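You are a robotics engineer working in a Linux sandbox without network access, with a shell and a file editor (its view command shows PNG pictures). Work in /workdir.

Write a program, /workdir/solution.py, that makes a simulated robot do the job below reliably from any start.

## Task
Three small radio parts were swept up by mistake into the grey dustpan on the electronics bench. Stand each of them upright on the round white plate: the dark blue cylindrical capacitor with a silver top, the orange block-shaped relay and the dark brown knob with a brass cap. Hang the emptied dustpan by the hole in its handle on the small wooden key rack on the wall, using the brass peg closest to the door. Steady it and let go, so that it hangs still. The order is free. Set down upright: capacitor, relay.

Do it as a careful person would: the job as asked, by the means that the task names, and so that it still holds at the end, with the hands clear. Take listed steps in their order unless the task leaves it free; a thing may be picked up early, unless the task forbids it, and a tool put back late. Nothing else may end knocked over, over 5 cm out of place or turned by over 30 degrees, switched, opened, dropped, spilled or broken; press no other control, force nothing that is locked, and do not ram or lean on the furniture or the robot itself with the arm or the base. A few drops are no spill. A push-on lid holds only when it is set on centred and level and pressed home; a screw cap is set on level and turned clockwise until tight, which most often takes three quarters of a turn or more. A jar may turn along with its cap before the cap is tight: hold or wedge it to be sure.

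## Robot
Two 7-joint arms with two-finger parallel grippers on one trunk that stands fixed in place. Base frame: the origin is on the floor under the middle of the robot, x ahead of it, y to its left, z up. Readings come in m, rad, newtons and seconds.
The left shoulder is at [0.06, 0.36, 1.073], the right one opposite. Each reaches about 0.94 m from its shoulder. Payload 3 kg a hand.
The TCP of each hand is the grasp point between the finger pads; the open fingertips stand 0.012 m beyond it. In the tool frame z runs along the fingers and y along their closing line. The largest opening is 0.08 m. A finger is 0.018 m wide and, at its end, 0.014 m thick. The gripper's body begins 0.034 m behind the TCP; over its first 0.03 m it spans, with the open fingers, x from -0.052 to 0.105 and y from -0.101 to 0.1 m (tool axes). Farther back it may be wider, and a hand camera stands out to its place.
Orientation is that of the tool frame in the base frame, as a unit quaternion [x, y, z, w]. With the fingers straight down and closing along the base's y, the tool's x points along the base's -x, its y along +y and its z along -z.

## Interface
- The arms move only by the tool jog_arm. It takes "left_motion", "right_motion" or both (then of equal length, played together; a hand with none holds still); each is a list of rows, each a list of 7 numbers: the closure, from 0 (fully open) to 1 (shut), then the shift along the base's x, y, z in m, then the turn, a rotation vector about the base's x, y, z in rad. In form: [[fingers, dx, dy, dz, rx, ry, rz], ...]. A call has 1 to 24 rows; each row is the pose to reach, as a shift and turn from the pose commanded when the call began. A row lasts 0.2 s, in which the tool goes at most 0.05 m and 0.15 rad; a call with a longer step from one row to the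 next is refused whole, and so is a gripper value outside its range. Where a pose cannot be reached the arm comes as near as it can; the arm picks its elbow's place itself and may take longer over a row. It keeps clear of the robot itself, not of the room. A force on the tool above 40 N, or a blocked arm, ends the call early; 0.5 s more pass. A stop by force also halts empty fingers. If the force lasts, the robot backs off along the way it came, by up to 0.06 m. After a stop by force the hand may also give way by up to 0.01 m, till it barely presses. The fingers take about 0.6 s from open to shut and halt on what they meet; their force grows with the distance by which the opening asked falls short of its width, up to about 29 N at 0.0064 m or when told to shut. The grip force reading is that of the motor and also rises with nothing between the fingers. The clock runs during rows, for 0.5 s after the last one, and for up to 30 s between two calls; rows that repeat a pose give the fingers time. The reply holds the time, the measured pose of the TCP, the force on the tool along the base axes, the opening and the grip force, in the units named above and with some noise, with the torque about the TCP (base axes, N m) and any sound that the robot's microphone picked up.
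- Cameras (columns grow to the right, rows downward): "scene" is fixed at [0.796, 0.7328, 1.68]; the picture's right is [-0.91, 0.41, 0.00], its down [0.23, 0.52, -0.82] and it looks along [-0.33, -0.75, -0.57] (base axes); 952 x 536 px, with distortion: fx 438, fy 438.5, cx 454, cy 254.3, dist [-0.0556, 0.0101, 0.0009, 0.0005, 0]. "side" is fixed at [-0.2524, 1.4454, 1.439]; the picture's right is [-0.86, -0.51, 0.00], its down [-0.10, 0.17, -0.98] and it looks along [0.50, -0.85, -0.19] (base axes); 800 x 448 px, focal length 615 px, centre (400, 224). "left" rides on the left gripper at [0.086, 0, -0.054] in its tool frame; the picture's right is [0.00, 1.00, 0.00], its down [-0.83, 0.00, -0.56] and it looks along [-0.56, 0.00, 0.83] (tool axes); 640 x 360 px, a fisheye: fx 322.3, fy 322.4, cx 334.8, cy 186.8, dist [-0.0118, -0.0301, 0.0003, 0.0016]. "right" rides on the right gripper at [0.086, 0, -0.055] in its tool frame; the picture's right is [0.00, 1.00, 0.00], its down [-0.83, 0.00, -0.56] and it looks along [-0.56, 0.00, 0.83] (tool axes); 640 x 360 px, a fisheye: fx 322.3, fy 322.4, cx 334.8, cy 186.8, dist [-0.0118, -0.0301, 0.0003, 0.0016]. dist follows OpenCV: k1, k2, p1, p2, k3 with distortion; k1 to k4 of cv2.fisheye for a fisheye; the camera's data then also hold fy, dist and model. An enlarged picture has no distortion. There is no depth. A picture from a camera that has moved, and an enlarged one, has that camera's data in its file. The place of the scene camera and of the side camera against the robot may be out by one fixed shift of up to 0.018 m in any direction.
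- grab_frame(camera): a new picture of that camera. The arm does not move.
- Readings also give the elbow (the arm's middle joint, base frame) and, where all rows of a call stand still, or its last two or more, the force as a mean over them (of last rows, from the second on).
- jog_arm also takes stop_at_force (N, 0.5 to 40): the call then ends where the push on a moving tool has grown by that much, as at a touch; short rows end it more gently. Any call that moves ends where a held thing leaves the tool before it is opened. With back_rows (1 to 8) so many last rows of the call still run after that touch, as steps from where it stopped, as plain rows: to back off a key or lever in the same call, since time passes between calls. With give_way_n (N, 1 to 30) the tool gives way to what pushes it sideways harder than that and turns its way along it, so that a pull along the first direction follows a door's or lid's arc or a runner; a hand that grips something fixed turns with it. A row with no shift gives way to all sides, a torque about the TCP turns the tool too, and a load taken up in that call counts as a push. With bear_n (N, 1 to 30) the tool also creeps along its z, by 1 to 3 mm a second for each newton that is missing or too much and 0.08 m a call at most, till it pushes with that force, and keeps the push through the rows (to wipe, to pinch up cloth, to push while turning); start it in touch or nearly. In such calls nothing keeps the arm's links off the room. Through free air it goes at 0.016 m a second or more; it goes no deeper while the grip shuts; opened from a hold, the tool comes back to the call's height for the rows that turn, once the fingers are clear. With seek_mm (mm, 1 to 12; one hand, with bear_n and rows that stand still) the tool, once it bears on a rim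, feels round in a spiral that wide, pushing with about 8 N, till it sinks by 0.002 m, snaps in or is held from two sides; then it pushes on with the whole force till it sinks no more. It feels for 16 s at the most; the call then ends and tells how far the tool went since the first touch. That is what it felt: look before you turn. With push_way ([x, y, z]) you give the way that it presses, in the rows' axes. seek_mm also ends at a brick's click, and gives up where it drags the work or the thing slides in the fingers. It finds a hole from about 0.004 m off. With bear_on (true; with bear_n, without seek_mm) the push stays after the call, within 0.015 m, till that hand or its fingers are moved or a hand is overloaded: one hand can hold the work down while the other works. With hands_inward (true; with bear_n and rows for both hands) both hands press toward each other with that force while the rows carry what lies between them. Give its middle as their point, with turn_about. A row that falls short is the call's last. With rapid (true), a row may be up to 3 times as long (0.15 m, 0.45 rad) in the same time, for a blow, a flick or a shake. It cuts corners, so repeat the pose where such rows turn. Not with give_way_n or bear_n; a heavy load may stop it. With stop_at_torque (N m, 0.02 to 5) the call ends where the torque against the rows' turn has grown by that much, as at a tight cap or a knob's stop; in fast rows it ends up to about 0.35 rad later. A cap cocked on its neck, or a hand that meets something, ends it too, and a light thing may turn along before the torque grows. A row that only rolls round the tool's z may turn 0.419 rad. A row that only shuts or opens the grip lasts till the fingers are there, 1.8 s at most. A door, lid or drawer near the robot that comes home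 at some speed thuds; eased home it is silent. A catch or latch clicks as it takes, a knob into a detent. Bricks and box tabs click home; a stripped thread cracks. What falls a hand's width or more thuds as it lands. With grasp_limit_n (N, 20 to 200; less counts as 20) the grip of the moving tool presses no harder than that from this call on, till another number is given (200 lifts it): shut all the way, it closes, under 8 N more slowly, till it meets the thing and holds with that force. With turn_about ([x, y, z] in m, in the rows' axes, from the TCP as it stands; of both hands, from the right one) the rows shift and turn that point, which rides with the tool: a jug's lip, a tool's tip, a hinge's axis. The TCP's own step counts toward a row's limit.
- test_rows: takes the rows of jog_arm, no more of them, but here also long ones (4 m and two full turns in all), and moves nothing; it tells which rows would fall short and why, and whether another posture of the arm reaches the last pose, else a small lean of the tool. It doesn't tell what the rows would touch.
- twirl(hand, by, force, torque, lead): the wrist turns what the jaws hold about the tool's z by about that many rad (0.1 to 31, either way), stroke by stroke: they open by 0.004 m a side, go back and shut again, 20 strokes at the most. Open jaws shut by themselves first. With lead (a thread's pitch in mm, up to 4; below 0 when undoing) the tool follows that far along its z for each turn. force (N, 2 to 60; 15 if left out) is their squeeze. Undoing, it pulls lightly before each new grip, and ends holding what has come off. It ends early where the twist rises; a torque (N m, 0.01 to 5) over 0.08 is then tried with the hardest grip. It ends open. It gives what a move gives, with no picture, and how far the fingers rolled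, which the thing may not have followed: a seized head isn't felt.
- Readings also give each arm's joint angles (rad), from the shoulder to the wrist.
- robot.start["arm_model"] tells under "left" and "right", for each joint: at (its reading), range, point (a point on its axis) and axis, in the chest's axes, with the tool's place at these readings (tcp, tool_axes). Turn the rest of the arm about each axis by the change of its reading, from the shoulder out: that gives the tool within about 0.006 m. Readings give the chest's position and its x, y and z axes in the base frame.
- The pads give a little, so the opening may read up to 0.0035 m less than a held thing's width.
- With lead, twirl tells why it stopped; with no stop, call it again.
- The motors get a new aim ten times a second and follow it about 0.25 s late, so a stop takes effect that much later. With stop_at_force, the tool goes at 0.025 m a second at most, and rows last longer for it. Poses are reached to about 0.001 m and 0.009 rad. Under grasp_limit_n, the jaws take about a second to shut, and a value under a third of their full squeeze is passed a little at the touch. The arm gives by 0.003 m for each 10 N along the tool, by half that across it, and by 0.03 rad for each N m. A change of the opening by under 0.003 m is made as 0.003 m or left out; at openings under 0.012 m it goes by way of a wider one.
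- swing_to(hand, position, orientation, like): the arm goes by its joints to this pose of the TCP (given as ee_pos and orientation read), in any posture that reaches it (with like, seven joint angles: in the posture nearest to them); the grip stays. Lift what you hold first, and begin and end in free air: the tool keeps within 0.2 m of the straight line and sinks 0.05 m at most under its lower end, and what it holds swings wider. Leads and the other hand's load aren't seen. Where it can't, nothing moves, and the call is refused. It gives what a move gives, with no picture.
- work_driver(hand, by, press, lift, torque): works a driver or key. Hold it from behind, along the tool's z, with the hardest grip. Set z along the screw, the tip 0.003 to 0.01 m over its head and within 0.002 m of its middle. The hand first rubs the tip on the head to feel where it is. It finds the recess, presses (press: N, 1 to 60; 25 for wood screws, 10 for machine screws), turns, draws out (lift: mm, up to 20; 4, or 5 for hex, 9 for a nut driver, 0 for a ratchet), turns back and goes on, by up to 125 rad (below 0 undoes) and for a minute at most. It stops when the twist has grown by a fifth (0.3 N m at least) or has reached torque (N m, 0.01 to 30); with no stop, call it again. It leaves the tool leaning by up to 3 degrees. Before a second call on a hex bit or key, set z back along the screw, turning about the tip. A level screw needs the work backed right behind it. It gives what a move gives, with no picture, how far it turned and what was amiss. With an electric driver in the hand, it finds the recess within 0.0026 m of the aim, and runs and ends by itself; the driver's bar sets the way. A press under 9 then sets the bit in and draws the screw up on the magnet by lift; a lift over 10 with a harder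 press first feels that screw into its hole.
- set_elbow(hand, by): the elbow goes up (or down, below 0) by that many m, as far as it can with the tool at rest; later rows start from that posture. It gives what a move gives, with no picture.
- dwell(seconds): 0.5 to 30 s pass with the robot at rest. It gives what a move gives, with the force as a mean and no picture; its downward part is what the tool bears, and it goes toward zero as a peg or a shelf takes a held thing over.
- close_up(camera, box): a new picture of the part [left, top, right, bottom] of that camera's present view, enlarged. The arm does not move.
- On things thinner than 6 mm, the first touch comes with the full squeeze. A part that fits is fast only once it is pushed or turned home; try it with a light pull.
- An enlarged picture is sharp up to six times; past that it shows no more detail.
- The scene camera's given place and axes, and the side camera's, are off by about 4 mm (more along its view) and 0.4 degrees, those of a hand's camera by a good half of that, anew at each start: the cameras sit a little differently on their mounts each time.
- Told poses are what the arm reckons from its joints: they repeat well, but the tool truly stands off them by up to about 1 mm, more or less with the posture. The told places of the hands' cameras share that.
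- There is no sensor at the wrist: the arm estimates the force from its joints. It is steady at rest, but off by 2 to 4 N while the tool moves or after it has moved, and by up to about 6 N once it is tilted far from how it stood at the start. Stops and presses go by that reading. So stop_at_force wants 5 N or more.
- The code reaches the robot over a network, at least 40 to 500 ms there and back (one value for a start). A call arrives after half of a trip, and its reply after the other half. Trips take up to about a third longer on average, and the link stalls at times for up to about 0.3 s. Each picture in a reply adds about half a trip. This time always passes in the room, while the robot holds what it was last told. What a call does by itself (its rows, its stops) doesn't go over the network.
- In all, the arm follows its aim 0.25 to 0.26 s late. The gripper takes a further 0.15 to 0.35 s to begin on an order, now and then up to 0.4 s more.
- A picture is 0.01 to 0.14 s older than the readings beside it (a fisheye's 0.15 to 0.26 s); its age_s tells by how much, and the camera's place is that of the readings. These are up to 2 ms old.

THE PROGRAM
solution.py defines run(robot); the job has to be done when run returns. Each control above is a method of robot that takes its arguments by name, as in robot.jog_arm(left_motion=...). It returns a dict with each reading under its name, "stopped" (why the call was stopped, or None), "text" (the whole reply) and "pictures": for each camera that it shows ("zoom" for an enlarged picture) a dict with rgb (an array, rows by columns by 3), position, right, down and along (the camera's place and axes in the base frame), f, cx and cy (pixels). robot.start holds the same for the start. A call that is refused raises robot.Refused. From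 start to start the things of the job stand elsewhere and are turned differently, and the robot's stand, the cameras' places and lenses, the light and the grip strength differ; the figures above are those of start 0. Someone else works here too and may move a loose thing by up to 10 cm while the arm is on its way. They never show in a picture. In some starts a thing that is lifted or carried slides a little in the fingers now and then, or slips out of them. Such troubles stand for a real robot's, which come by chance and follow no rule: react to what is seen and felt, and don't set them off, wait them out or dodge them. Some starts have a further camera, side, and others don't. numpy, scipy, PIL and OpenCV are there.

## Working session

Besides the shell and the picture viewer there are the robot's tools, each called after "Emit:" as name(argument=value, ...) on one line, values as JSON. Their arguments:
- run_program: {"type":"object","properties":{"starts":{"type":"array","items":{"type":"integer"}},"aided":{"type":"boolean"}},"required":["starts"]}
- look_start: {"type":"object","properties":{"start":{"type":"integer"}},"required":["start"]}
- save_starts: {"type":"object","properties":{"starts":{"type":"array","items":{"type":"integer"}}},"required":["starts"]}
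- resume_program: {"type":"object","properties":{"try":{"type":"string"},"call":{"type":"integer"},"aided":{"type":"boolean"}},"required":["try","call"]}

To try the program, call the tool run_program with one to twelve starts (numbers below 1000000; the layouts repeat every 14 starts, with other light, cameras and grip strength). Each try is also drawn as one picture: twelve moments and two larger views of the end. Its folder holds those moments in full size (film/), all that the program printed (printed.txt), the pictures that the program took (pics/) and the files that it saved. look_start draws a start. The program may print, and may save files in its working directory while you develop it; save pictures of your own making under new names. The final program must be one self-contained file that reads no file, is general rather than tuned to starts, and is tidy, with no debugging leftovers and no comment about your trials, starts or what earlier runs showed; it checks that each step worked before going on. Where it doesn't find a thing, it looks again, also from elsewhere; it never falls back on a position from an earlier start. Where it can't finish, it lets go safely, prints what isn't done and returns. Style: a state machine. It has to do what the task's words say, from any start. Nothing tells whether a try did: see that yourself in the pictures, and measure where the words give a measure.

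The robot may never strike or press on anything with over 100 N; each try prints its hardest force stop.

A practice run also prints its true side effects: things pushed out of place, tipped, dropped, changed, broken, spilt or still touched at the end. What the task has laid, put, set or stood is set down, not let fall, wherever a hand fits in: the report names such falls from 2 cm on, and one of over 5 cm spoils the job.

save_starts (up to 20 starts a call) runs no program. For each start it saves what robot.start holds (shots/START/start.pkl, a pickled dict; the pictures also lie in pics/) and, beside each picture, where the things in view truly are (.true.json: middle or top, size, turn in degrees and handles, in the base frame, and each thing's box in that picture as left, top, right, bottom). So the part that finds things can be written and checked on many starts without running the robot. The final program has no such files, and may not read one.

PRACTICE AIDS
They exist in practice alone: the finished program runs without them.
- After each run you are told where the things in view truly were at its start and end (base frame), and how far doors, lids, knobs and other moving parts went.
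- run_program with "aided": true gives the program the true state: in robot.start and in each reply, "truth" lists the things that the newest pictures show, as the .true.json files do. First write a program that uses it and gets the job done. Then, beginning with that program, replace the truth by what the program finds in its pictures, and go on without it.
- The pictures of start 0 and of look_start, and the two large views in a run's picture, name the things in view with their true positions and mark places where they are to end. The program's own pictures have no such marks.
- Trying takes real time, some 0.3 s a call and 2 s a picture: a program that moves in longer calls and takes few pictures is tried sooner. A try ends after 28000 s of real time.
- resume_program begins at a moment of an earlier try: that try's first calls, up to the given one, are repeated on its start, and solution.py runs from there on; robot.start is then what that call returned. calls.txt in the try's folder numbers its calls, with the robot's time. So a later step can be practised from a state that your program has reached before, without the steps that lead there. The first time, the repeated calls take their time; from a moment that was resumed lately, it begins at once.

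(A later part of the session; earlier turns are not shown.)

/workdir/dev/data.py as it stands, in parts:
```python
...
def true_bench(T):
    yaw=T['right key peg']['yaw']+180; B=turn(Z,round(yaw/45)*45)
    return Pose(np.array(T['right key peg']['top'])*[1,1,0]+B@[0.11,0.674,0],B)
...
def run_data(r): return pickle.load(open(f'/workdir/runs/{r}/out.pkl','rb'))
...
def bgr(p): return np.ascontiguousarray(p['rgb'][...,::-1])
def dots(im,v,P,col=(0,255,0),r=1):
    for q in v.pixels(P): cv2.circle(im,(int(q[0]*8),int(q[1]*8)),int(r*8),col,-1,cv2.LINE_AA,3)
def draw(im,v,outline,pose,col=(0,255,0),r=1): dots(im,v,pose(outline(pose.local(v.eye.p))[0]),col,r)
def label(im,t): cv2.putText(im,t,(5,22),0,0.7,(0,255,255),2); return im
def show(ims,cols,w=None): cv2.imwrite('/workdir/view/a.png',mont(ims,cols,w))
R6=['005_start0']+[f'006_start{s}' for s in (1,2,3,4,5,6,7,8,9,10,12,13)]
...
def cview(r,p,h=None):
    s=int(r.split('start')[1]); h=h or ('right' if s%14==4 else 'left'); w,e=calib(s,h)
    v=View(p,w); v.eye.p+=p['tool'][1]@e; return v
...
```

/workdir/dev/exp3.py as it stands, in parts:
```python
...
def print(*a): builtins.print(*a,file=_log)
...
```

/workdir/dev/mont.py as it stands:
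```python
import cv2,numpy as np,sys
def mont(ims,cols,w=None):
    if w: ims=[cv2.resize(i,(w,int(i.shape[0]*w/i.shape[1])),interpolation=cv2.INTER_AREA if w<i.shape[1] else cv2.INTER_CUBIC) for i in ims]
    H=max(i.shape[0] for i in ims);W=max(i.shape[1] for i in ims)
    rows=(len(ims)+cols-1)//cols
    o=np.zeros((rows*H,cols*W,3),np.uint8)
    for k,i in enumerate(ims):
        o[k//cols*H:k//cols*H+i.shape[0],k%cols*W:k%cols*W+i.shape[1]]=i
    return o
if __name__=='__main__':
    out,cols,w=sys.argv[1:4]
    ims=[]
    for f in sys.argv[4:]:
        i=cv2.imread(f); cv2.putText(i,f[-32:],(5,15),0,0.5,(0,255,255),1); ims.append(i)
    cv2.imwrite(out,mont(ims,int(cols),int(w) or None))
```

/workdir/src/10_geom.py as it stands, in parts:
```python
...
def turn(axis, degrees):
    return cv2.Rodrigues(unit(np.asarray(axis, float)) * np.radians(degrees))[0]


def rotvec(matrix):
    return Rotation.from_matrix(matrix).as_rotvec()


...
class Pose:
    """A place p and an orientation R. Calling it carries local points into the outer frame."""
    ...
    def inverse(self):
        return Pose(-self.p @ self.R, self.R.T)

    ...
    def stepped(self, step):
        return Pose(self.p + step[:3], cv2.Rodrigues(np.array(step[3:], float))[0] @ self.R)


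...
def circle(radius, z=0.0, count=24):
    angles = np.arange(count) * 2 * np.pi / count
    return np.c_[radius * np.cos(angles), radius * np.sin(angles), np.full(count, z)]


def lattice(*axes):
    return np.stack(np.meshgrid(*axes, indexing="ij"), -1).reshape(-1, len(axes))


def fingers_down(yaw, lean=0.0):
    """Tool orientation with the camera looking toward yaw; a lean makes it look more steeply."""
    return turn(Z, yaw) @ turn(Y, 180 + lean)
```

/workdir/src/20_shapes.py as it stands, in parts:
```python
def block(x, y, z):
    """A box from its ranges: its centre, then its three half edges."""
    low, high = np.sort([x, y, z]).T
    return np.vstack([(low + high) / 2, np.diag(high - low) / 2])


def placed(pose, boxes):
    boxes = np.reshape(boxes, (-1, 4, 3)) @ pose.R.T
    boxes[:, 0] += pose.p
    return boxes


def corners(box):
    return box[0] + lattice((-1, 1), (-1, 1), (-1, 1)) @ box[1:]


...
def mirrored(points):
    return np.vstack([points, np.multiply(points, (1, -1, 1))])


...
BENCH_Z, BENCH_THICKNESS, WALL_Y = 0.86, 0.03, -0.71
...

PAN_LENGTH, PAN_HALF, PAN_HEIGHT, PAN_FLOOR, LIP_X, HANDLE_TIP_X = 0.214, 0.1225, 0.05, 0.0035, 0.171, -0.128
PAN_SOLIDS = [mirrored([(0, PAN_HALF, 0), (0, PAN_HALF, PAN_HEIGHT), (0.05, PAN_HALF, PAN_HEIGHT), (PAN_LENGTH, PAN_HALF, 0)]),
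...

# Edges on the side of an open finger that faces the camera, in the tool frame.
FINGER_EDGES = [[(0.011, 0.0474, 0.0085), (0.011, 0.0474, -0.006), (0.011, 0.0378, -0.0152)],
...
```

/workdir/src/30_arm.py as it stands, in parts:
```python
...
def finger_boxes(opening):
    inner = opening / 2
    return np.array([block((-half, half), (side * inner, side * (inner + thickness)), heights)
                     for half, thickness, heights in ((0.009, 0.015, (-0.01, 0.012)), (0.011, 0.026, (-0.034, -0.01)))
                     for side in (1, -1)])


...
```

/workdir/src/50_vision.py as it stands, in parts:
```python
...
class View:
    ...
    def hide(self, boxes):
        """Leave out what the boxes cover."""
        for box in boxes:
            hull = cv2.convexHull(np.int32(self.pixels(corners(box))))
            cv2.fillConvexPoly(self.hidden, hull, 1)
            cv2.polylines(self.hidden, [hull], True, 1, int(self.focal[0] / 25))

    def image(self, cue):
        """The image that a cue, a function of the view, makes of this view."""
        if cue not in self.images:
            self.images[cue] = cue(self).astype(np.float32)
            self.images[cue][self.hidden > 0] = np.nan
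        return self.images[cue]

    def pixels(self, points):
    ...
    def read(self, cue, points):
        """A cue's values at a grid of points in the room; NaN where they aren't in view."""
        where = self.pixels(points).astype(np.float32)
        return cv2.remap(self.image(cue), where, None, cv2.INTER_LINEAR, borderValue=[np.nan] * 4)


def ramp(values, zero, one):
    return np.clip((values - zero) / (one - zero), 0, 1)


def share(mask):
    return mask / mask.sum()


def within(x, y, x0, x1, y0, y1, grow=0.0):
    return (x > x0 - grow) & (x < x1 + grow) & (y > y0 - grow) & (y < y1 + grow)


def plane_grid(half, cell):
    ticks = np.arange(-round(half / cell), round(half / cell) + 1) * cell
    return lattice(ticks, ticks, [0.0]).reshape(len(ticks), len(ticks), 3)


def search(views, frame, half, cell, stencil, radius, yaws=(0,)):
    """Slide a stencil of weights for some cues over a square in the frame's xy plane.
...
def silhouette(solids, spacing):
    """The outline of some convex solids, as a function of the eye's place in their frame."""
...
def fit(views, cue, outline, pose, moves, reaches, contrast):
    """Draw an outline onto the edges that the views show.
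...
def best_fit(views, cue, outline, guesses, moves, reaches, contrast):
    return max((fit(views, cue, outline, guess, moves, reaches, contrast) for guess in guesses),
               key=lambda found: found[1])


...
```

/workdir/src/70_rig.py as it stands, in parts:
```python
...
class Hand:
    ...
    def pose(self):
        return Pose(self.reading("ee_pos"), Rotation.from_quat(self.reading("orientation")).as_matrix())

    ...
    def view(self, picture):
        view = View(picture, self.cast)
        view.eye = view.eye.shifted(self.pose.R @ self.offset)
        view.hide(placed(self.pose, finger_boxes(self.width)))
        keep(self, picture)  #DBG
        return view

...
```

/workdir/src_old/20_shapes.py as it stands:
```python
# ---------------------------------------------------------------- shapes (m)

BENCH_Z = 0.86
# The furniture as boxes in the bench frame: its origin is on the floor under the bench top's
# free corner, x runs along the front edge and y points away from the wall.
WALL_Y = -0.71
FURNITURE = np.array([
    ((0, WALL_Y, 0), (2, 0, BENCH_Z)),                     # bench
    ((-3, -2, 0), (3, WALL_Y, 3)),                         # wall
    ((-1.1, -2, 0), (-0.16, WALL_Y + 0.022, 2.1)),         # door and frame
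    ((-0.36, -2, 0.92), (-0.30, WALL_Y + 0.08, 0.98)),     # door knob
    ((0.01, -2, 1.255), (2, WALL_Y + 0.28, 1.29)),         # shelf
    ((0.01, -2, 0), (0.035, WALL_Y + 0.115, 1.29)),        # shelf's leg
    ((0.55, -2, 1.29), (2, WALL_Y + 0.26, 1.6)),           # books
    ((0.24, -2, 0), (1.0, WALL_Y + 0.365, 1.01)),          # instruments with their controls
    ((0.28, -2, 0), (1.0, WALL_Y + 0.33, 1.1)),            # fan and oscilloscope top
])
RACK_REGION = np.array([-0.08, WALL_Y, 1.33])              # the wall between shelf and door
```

View /workdir/view/a.png

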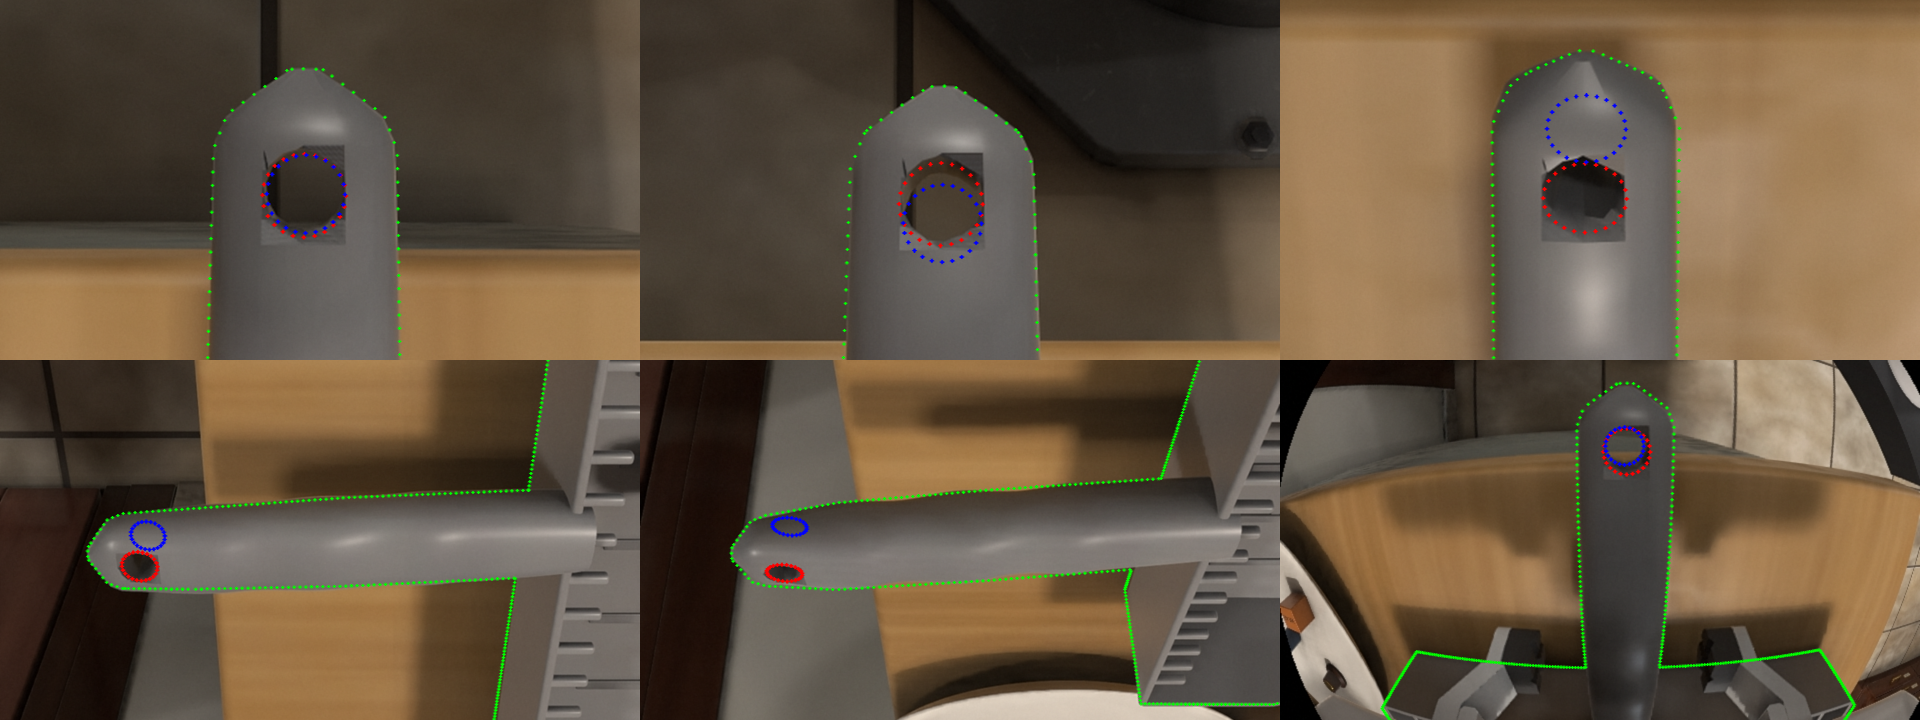

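```bash
cd /workdir && python - <<'E'
import re
s=open('src/20_shapes.py').read()
a=s.index('PAN_LENGTH, PAN_HALF'); b=s.index('# Edges on the side of an open finger')
s=s[:a]+'''# The pan's frame lies under the middle of its back wall, with x toward the lip.
PAN_LENGTH, PAN_HALF, PAN_HEIGHT, PAN_FLOOR = 0.214, 0.1215, 0.0485, 0.0035
LIP_X, HANDLE_TIP_X = 0.171, -0.127
HOLE, HOLE_RADIUS = np.array([-0.1135, 0, 0.052]), 0.0045
PAN_SOLIDS = [
    mirrored([(-0.002, 0.1205, 0), (0, PAN_HALF, PAN_HEIGHT), (0.05, PAN_HALF, PAN_HEIGHT), (PAN_LENGTH, PAN_HALF, 0)]),
    np.vstack([circle(radius, x, 16)[:, ::-1] + (0.042 - 0.089 * x) * Z for x, radius in (
        (0.009, 0.0118), (-0.06, 0.0117), (-0.118, 0.0101), (-0.122, 0.0086), (HANDLE_TIP_X, 0.002))])]
PAN_BOXES = np.vstack([
    [block((0, PAN_LENGTH), (-PAN_HALF, PAN_HALF), (0, PAN_FLOOR)),
     block((-0.002, 0.003), (-PAN_HALF, PAN_HALF), (0, PAN_HEIGHT)),        # back wall
     block((0, 0.015), (-PAN_HALF, PAN_HALF), (0.04, PAN_HEIGHT)),          # comb
     block((-0.03, 0.01), (-0.012, 0.012), (0.03, 0.056)),                  # handle
     block((HANDLE_TIP_X, -0.03), (-0.012, 0.012), (0.033, 0.063))],
    *(placed(Pose((0, y, 0)), block((0, 0.05), (-0.002, 0.002), (0, PAN_HEIGHT))) for y in (-0.12, 0.12)),
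    *(placed(Pose((0.05, y, PAN_HEIGHT), turn(Y, 16)), block((0, 0.16), (-0.002, 0.002), (-0.006, 0)))
      for y in (-0.12, 0.12))])

# The rack's frame lies in the middle of its board's face, with y up and z out of the wall.
# A peg's frame lies in its tip, with z along it.
ON_WALL = np.c_[-X, Z, Y]
RACK_HALF, RACK_HALF_HEIGHT, RACK_THICKNESS = 0.07, 0.03, 0.012
PEG_RADIUS, PEG_LENGTH = 0.0025, 0.05
PEGS = [Pose((x, 0.005, 0.048), turn(X, -12)) for x in (-0.04, 0.04)]
RACK_BOX = block((-RACK_HALF, RACK_HALF), (-RACK_HALF_HEIGHT, RACK_HALF_HEIGHT), (-RACK_THICKNESS, 0))

'''+s[b:]
open('src/20_shapes.py','w').write(s)
E
cat > src/62_rack.py <<'E'


def dark_wood(view):
    return ramp(view.red, 0.12, 0.3)


def gleam(view):
    return ramp(view.yellow - view.red, 0, 0.7)


def find_rack(view, bench):
    def stencil(x, y):
        board, wider = (within(x, y, -RACK_HALF, RACK_HALF, -RACK_HALF_HEIGHT, RACK_HALF_HEIGHT, grow)
                        for grow in (0, 0.012))
        return {dark_wood: share(board) - share(wider & ~board)}

    wall = bench * Pose((0, WALL_Y + RACK_THICKNESS, 1.35), ON_WALL)
    guesses = search([view], wall, 0.4, 0.004, stencil, 0.09)
    outline = silhouette([corners(RACK_BOX)], 0.004)
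    return best_fit([view], dark_wood, outline, guesses, own_moves(wall, [0, 1]), (0.012, 0.008, 0.006), 0.5)


def peg_by_door(view, rack):
    """Of the rack's pegs, the one on the side where the wall gives way to the wooden door."""
    def door_share(peg):
        beside = plane_grid(0.03, 0.005) + (np.sign(peg.p[0]) * (RACK_HALF + 0.07), 0.04, 0)
        return np.nan_to_num(view.read(dark_wood, rack(beside))).mean()

    return rack * max(PEGS, key=door_share)


def refit_peg(views, peg, spread):
    """The peg's pose near the given one. Only two views or more can tell its distance."""
    outline = silhouette([circle(PEG_RADIUS)], 0.0005)
    moves = own_moves(peg, [0, 1, 2] if len(views) > 1 else [0, 1])
    ticks = np.arange(-spread, spread + 1e-4, 0.003)
    guesses = [peg.stepped(amounts @ moves) for amounts in lattice(*[ticks] * len(moves))]
    return best_fit(views, gleam, outline, guesses, moves, (0.0025, 0.0015, 0.0012), 0.3)


def refit_held_pan(view, tool, pan):
    """The pose of the pan in the fingers, where it may have swung or slid."""
    outline = silhouette(PAN_SOLIDS, 0.0025)
    guesses = [tool * Pose(R=turn(Y, swing)) * tool.inverse() * pan * Pose(slide * X)
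               for swing, slide in product(range(-16, 33, 8), (-0.008, 0, 0.008, 0.016))]
    pan = best_fit([view], tone, outline, guesses, own_moves(tool, [0, 1, 2, 4]), (0.008, 0.005, 0.003, 0.002), 0.25)[0]
    return fit([view], tone, outline, pan, np.eye(6), (0.003, 0.002, 0.0015), 0.25)
E
cat >> src/50_vision.py <<'E'


def own_moves(pose, which):
    """Some of the six steps along and about a pose's own axes."""
    return np.kron(np.eye(2), pose.R.T)[which]
E
cat > dev/t8.py <<'E'
from data import *
ims=[]
for r in R6:
    d=run_data(r)
    if 'rack0' not in d: continue
    T=d['rack0']['truth']; B=true_bench(T); tip=B((-0.11,-0.65,1.335))
    vs=[cview(r,d[k],'right') for k in ('rack0','rack1','rackz0','rackz1')]
    o=[]
    for v in vs[:2]:
        rack,s=find_rack(v,B); peg=peg_by_door(v,rack); o+=[np.round(B.R.T@(peg.p-tip)*1e3,1),round(s,2)]
    t=time.time(); peg,s=refit_peg(vs[2:],peg,0.006); o+=['|',np.round(B.R.T@(peg.p-tip)*1e3,1),round(s,2),round(time.time()-t,1)]
    ws=[cview(r,d[k],'right') for k in ('peg1','peg2')]
    p2,s=refit_peg(ws,peg,0.003); o+=['|',np.round(B.R.T@(p2.p-tip)*1e3,1),round(s,2)]
    p3,s=refit_peg(ws[1:],peg,0.003); o+=['|',np.round(B.R.T@(p3.p-tip)*1e3,1),round(s,2)]
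    print(r,*o)
    for k,v,p in zip(('rackz0','rackz1','peg1','peg2'),vs[2:]+ws,(peg,peg,p2,p2)):
        im=bgr(d[k]); c=np.int32(v.pixels(p.p)); h=int(v.focal[0]*0.009/np.linalg.norm(p.p-v.eye.p))
        im=cv2.warpAffine(im,np.float32([[80/h,0,80-c[0]*80/h],[0,80/h,80-c[1]*80/h]]),(160,160)); im=np.uint8(np.clip(im*1.6,0,255))
        for q in (v.pixels(p(circle(PEG_RADIUS,count=12)))-c)*80/h+80: cv2.circle(im,tuple(np.int32(q)),1,(0,255,0),-1)
        ims.append(im)
show(ims,12)
E
cd dev && python t8.py
```

```text
006_start1 [ 2.   0.  -3.2] 0.49 [1.1 0.  3.6] 0.48 | [-0.7 -1.6 -0.9] 0.9 0.5 | [-0.5 -2.5 -1.1] 0.84 | [-0.7 -1.6 -0.8] 0.94
006_start2 [-1.   0.  -3.9] 0.5 [ 2.6  0.  -3.5] 0.4 | [-0.4 -0.3 -1.6] 0.83 0.5 | [-0.1 -1.3 -1.7] 0.83 | [ 0.1 -0.3 -1.5] 0.92
006_start3 [ 1.8  0.  -3.7] 0.48 [ 1.8  0.  -4. ] 0.4 | [-0.5 -0.4 -1.1] 0.83 0.5 | [-0.5 -2.  -1.7] 0.78 | [-0.5 -0.4 -1.2] 0.53
006_start5 [ 1.4  0.  -4.2] 0.54 [ 2.7  0.  -3.7] 0.39 | [ 0.3  0.2 -1.4] 0.87 0.7 | [-3.4 10.9  1.4] 0.48 | [ 3.3  0.9 -4.4] 0.0
006_start6 [ 2.1  0.  -3.5] 0.5 [ 2.3  0.  -3.3] 0.41 | [-0.  -0.6 -1.2] 0.85 0.5 | [-0.8  0.4 -0.7] 0.86 | [-0.7 -0.6 -0.9] 0.97
006_start8 [ 1.6  0.  -3.7] 0.55 [ 2.6  0.  -3.7] 0.39 | [ 0.4 -0.2 -1.6] 0.92 0.5 | [-0.   0.8 -1.4] 0.92 | [ 0.  -0.2 -1.7] 0.94
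006_start9 [ 2.1  0.  -2.1] 0.48 [1.8 0.  4.9] 0.46 | [-0.3 -1.1  0.2] 0.85 0.5 | [-0.7 -0.4 -0.2] 0.8 | [-0.8 -0.8 -0.9] 0.8
006_start10 [ 2.3  0.  -3.8] 0.56 [ 3.   0.  -4.2] 0.4 | [ 0.8 -1.2 -1.3] 0.96 0.5 | [ 0.3  0.8 -1.1] 0.96 | [ 0.3 -1.1 -1.6] 0.94
006_start12 [ 0.3  0.  -3.8] 0.56 [ 1.4  0.  -3.7] 0.43 | [-0.7 -0.9 -1.5] 0.83 0.5 | [-0.6 -0.  -0.8] 0.84 | [-0.5 -1.  -0.9] 0.89
006_start13 [ 2.5  0.  -2.8] 0.49 [1.7 0.  3.7] 0.48 | [-0.3 -2.2 -1. ] 0.87 0.5 | [-3.3  9.2  1.8] 0.48 | [ 2.7 -1.5 -4. ] 0.0
```

View /workdir/view/a.png

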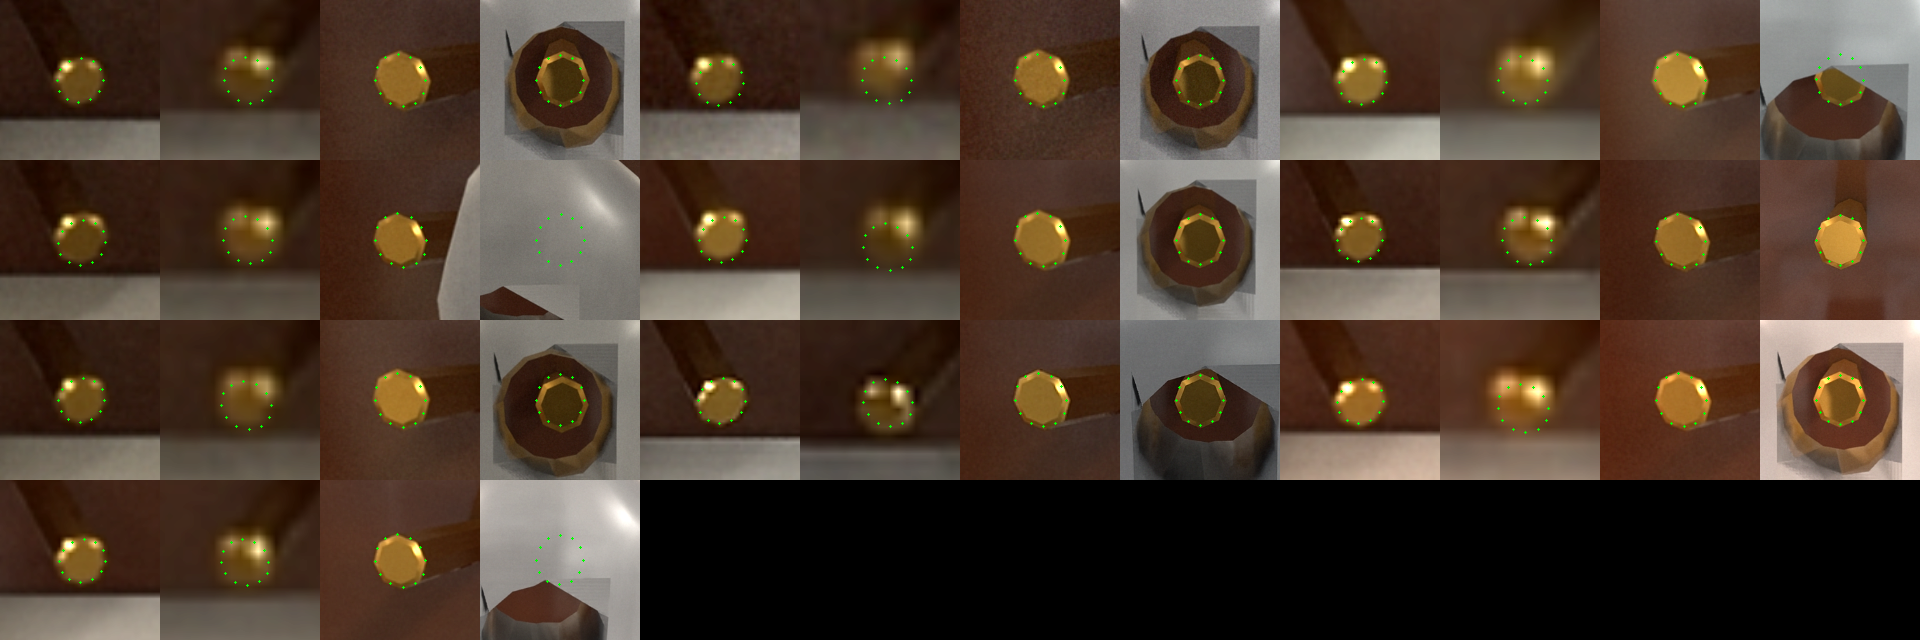

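```bash
cd /workdir && cat > dev/t9.py <<'E'
from data import *
r='006_start6'; d=run_data(r); B=true_bench(d['rack0']['truth'])
rack=B*Pose((-0.07,WALL_Y+0.012,1.33),ON_WALL)
ims=[]
for k in ('rack0','rackz0','rackz1'):
    v=cview(r,d[k],'right'); im=bgr(d[k]); draw(im,v,silhouette([corners(RACK_BOX)],0.004),rack); ims.append(im if len(im)==360 else im[140:500])
    if k=='rack0': ims.append(np.uint8(np.dstack([v.image(dark_wood)]*3)*255))
grip=Pose((-0.046,0,0.047),fingers_down(0,12))
for r in R6:
    d=run_data(r)
    if 'held1' not in d: continue
    o=[]
    for k in ('held0','held1','held2','held3','held4'):
        p=d[k]; t=Pose(*p['tool']); v=cview(r,p,'right'); v.hide(placed(t,finger_boxes(0.022)))
        t0=time.time(); pan,s=refit_held_pan(v,t,t*grip.inverse()); e=grip*t.inverse()*pan
        o+=['|',np.round(np.degrees(rotvec(e.R))).astype(int),np.round((e(HOLE)-HOLE)*1e3,1),round(s,2)]
        if k=='held2' and r[9:] in ('2','3','5','13') or k=='held1' and r[9:] in ('3','5','10') or k=='held4' and r[9:]=='5':
            im=bgr(p); draw(im,v,silhouette(PAN_SOLIDS,0.0025),pan); dots(im,v,pan(circle(0.0045,0.007)+HOLE),(0,0,255)); ims.append(label(im,r+k))
    print(r[9:],*o,round(time.time()-t0,1))
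show(ims,4,480)
E
cd dev && python t9.py
```

```text
0 | [ 0 18  0] [9.  0.6 6.6] 0.36 | [0 1 0] [0.3 0.4 1.3] 0.3 | [0 1 0] [-0.2  0.9  2.1] 0.28 | [0 1 0] [-0.2  0.8  2.1] 0.28 | [0 1 0] [-0.2  0.5  1.4] 0.28 0.4
1 | [ 0 20  0] [9.2 0.6 7.2] 0.34 | [0 0 0] [-1.   0.7 -0. ] 0.31 | [0 0 0] [-0.3  0.7  1.2] 0.28 | [0 0 0] [-0.5  0.5  0.6] 0.29 | [0 0 0] [-0.5  0.7  1.2] 0.29 0.4
2 | [ 0 33 -1] [25.3  1.3 37.8] 0.38 | [0 0 0] [ 0.4  0.5 -0.6] 0.3 | [0 1 0] [0.1 0.3 0.3] 0.29 | [ 0  9 -1] [ 5.1  2.5 18.4] 0.29 | [0 1 0] [ 0.1  0.  -0.1] 0.28 0.4
3 | [ 0 17  0] [ 8.1 -0.4  6.1] 0.3 | [ 0 16  0] [ 3.4 -0.3 18.2] 0.49 | [ 0 11  0] [ 1.8 -0.3 12.4] 0.43 | [ 0 11  0] [ 1.  -0.3 12.5] 0.29 | [ 0 17  0] [ 8.5  3.  27.9] 0.33 0.4
5 | [ 0 19  0] [8.8 0.4 5.4] 0.31 | [ 0 16  0] [ 3.9  0.1 17.9] 0.47 | [ 0 17  0] [ 4.1 -0.  19.7] 0.44 | [ 0 17  0] [ 4.4 -0.2 19.4] 0.47 | [ 0 12  0] [ 2.3 -0.1 14. ] 0.45 0.4
6 | [ 0 22  0] [14.7  0.5  8.9] 0.33 | [0 0 0] [-0.1  0.5  0.7] 0.3 | [0 1 0] [-0.1  0.5  1.9] 0.28 | [0 1 0] [-0.3  0.6  1.5] 0.29 | [0 1 0] [-0.5  0.8  1.6] 0.29 0.4
8 | [ 0 18  0] [ 8.  -0.1  4.8] 0.35 | [ 0 26  0] [34.4 -1.  14.9] 0.34 | [ 0 34 -1] [ 9.3 -0.6 48.5] 0.35 | [ 0 33  0] [13.4  0.7 33.4] 0.11 | [ 0 32  1] [ 9.8  3.8 33.3] 0.18 0.4
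9 | [ 0 17  0] [8.1 0.6 4.7] 0.35 | [0 0 0] [0.1 0.4 0.5] 0.29 | [0 1 0] [-0.2  0.   2.1] 0.28 | [0 0 0] [0.  0.2 1.1] 0.28 | [0 0 0] [-0.5  0.5  0.5] 0.28 0.4
10 | [0 0 0] [-1.2 -0.3 -1. ] 0.32 | [-1 17  0] [ 8.9  2.1 22.2] 0.34 | [ 0 12  0] [ 0.8 -0.1 13. ] 0.31 | [ 0 11  0] [ 0.9 -0.3 12.9] 0.29 | [ 0 11  0] [ 0.9 -0.2 12.7] 0.32 0.4
12 | [ 0 16  0] [7.8 0.5 5.5] 0.36 | [0 0 0] [0.  0.5 1.7] 0.28 | [0 1 0] [0.2 0.3 2.8] 0.28 | [1 0 0] [-0.5  0.4  2. ] 0.27 | [0 0 0] [-0.2  0.1  1.9] 0.27 0.4
13 | [0 0 0] [-0.3  0.2 -1.5] 0.31 | [ 0 13  0] [ 2.2  0.3 13.4] 0.34 | [ 0 13  0] [ 2.   0.3 15. ] 0.3 | [ 0 13  0] [ 2.   0.2 14.4] 0.3 | [-1 36 -2] [38.1  6.2 43.1] 0.31 0.4
```

View /workdir/view/a.png

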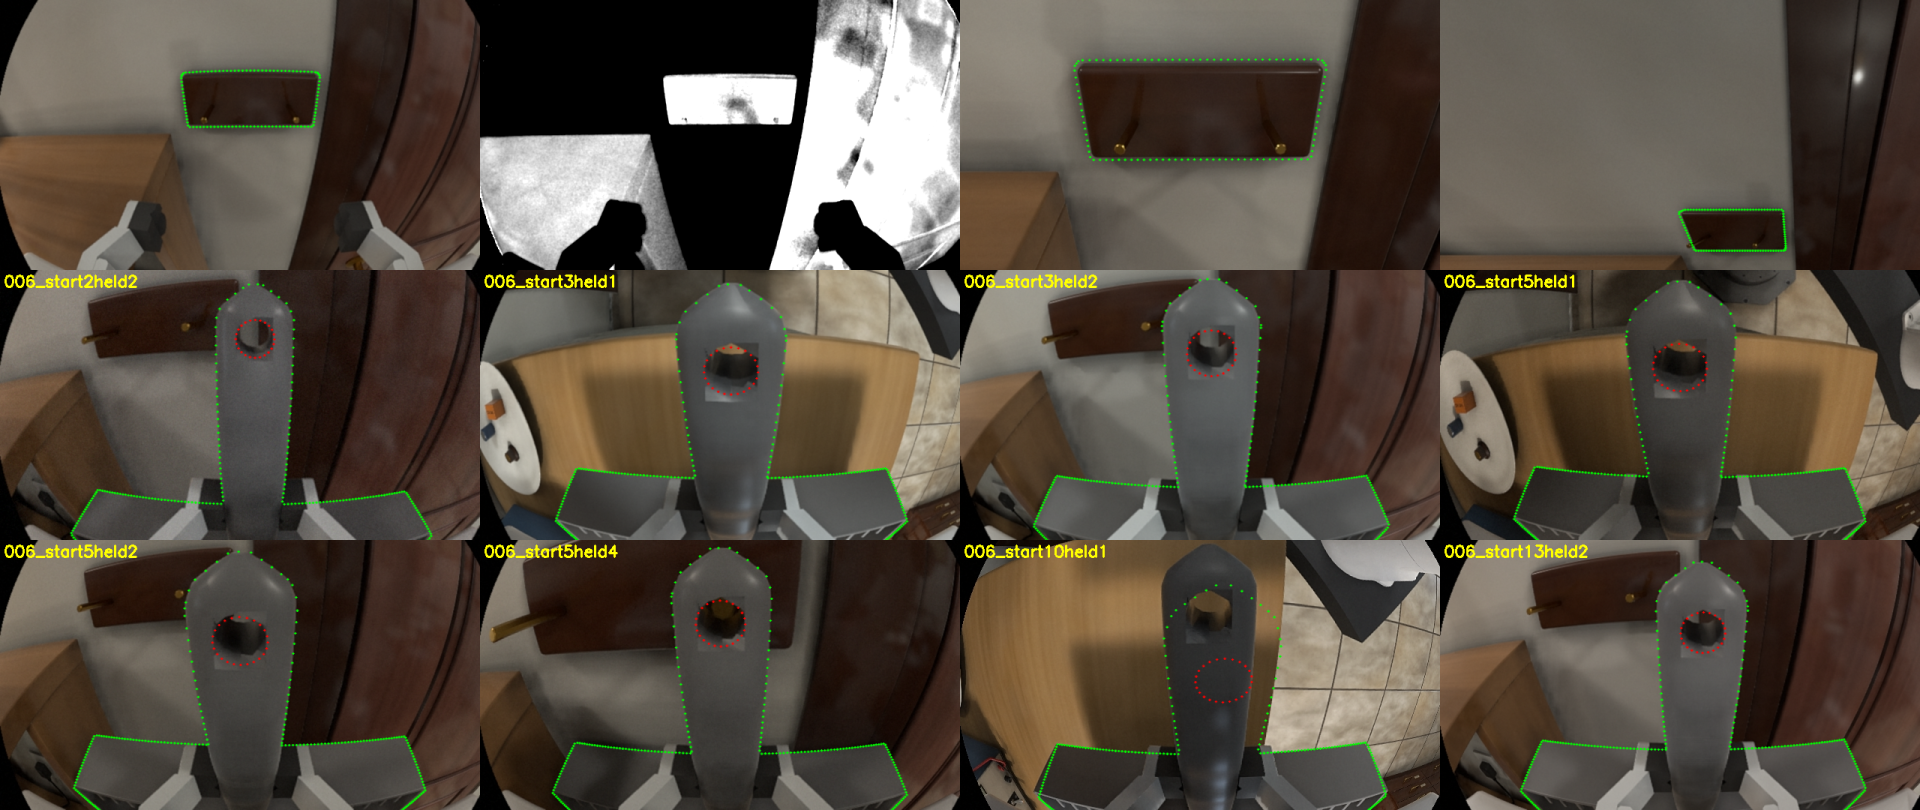

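```bash
cd /workdir && python - <<'E'
s=open('src/62_rack.py').read()
a=s.index('def refit_held_pan')
s=s[:a]+'''def pan_from_behind(eye):
    """The outline of the pan's handle and back wall, all that the hand which holds it sees."""
    pieces = [np.hstack(silhouette([solid], spacing)(eye)) for solid, spacing in zip(PAN_SOLIDS, (0.004, 0.0012))]
    return np.hsplit(np.vstack([piece[piece[:, 0] < end] for piece, end in zip(pieces, (0, -0.065))]), 2)


def refit_held_pan(view, tool, pan):
    """The pose of the pan in the fingers, where it may have swung or slid."""
    guesses = [tool * Pose(R=turn(Y, swing)) * tool.inverse() * pan * Pose(slide * X)
               for swing, slide in product(range(-16, 33, 8), (-0.008, 0, 0.008, 0.016))]
    moves = own_moves(tool, [0, 1, 2, 4])
    pan = best_fit([view], tone, pan_from_behind, guesses, moves, (0.008, 0.005, 0.003, 0.002, 0.0015), 0.25)[0]
    return fit([view], tone, pan_from_behind, pan, np.eye(6), (0.003, 0.002, 0.0015), 0.25)
'''
open('src/62_rack.py','w').write(s)
s=open('src/20_shapes.py').read()
s=s.replace('= 0.07, 0.03, 0.012','= 0.068, 0.027, 0.012').replace('(x, 0.005, 0.048)','(x, 0.004, 0.048)')
open('src/20_shapes.py','w').write(s)
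E
cd dev && python t8.py | cut -c1-70; python t9.py
```

```text
006_start1 [-0.1  0.  -1. ] 1.0 [-1.3  0.  -0.6] 0.9 | [-0.8 -1.7 -1. 
006_start2 [ 0.7  0.  -1.8] 0.99 [ 0.3  0.  -1.3] 0.89 | [-0.1 -1.  -1
006_start3 [-0.1  0.  -1.6] 0.99 [-0.6  0.  -1.8] 0.89 | [-0.5 -0.7 -1
006_start5 [ 0.6  0.  -2.2] 1.0 [ 0.4  0.  -2. ] 0.89 | [ 0.4 -0.3 -1.
006_start6 [ 0.6  0.  -1.3] 0.99 [-0.   0.  -1.1] 0.9 | [ 0.  -0.8 -1.
006_start8 [ 1.   0.  -1.8] 1.0 [ 0.5 -0.  -1.9] 0.9 | [ 0.4 -0.9 -1.7
006_start9 [-0.  -0.   0.3] 0.99 [-0.6  0.   0.7] 0.89 | [-0.3 -0.9 -0
006_start10 [ 1.7 -0.  -1.9] 1.0 [ 1.  -0.  -2.6] 0.88 | [ 1.1 -0.  -0
006_start12 [-0.3 -0.  -1.8] 0.99 [-1.  -0.  -1.6] 0.92 | [-0.3 -0.1 -
006_start13 [ 0.5  0.  -0.5] 1.0 [-0.7  0.  -0.5] 0.9 | [-0.1 -2.1 -1.
0 | [0 1 0] [0.7 0.6 1.5] 0.79 | [0 1 0] [0.6 0.5 2.2] 0.76 | [0 2 0] [0.4 0.9 3. ] 0.75 | [0 1 0] [0.2 0.8 2.7] 0.74 | [0 2 0] [0.5 0.5 2.8] 0.65 0.4
1 | [0 0 0] [-0.8  0.8 -0. ] 0.84 | [0 0 0] [-0.8  0.7  0.7] 0.79 | [0 1 0] [0.1 0.7 1.8] 0.76 | [0 1 0] [-0.3  0.5  1.1] 0.77 | [0 1 0] [-0.3  0.7  1.6] 0.69 0.4
2 | [0 0 0] [ 0.4  0.2 -0.4] 0.81 | [0 1 0] [0.6 0.5 0.1] 0.77 | [0 1 0] [0.3 0.3 0.7] 0.77 | [0 1 0] [0.4 0.1 0.2] 0.77 | [0 1 0] [0.5 0.  0.5] 0.65 0.4
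3 | [0 1 0] [ 0.1 -0.5  1.4] 0.8 | [ 0 16  0] [ 3.3 -0.1 19.3] 0.69 | [ 0 11  0] [ 1.9 -0.2 12.6] 0.71 | [ 0 11  0] [ 1.1 -0.3 12.6] 0.68 | [0 8 0] [ 0.9 -0.5  9.9] 0.69 0.4
5 | [0 1 0] [0.4 0.1 0.9] 0.81 | [ 0 16  0] [ 3.8  0.2 19.1] 0.7 | [ 0 17  0] [ 4.  0. 20.] 0.66 | [ 0 17  0] [ 4.4 -0.2 19.7] 0.67 | [ 0 12  0] [ 2.3 -0.  14.2] 0.73 0.4
6 | [0 1 0] [0.3 0.6 1.2] 0.81 | [0 1 0] [0.1 0.6 1.7] 0.79 | [0 1 0] [0.3 0.5 2.5] 0.76 | [0 1 0] [0.2 0.6 2.1] 0.77 | [0 1 0] [0.1 0.8 2.6] 0.68 0.5
8 | [0 1 0] [-0.3 -0.4  0.4] 0.8 | [ 0 -1  0] [ 22.3   0.1 -56.5] 0.61 | [ -1 -16  -1] [ -6.4  -7.2 -30.9] 0.35 | [ 0  6 -1] [-0.2 10.2  2.3] 0.32 | [ 1 23 -1] [18.3  5.8 27.8] 0.23 0.5
9 | [0 0 0] [-0.   0.5  0.7] 0.8 | [0 0 0] [0.4 0.5 1.2] 0.76 | [0 1 0] [0.5 0.  2.6] 0.75 | [0 1 0] [0.6 0.2 1.6] 0.74 | [0 1 0] [0.3 0.6 1.9] 0.66 0.5
10 | [0 0 0] [-1.  -0.3 -0.5] 0.84 | [ 0 11  0] [ 0.7 -0.1 12.3] 0.76 | [ 0 12  0] [ 0.9 -0.1 13.2] 0.73 | [ 0 11  0] [ 0.8 -0.3 13. ] 0.7 | [ 0 11  0] [ 0.9 -0.2 12.8] 0.73 0.5
12 | [0 0 0] [-0.3  0.3  1.7] 0.78 | [0 1 0] [0.2 0.5 2.4] 0.75 | [0 1 0] [0.5 0.3 2.8] 0.73 | [1 1 0] [0.2 0.4 2.7] 0.71 | [0 1 0] [0.4 0.1 2.5] 0.65 0.6
13 | [0 0 0] [-0.1  0.2 -0.9] 0.79 | [ 0 13  0] [ 2.1  0.4 13.9] 0.75 | [ 0 13  0] [ 2.1  0.4 15.2] 0.72 | [ 0 13  0] [ 2.   0.2 14.7] 0.67 | [ 0 13  0] [ 1.5  0.1 13.6] 0.73 0.6
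```

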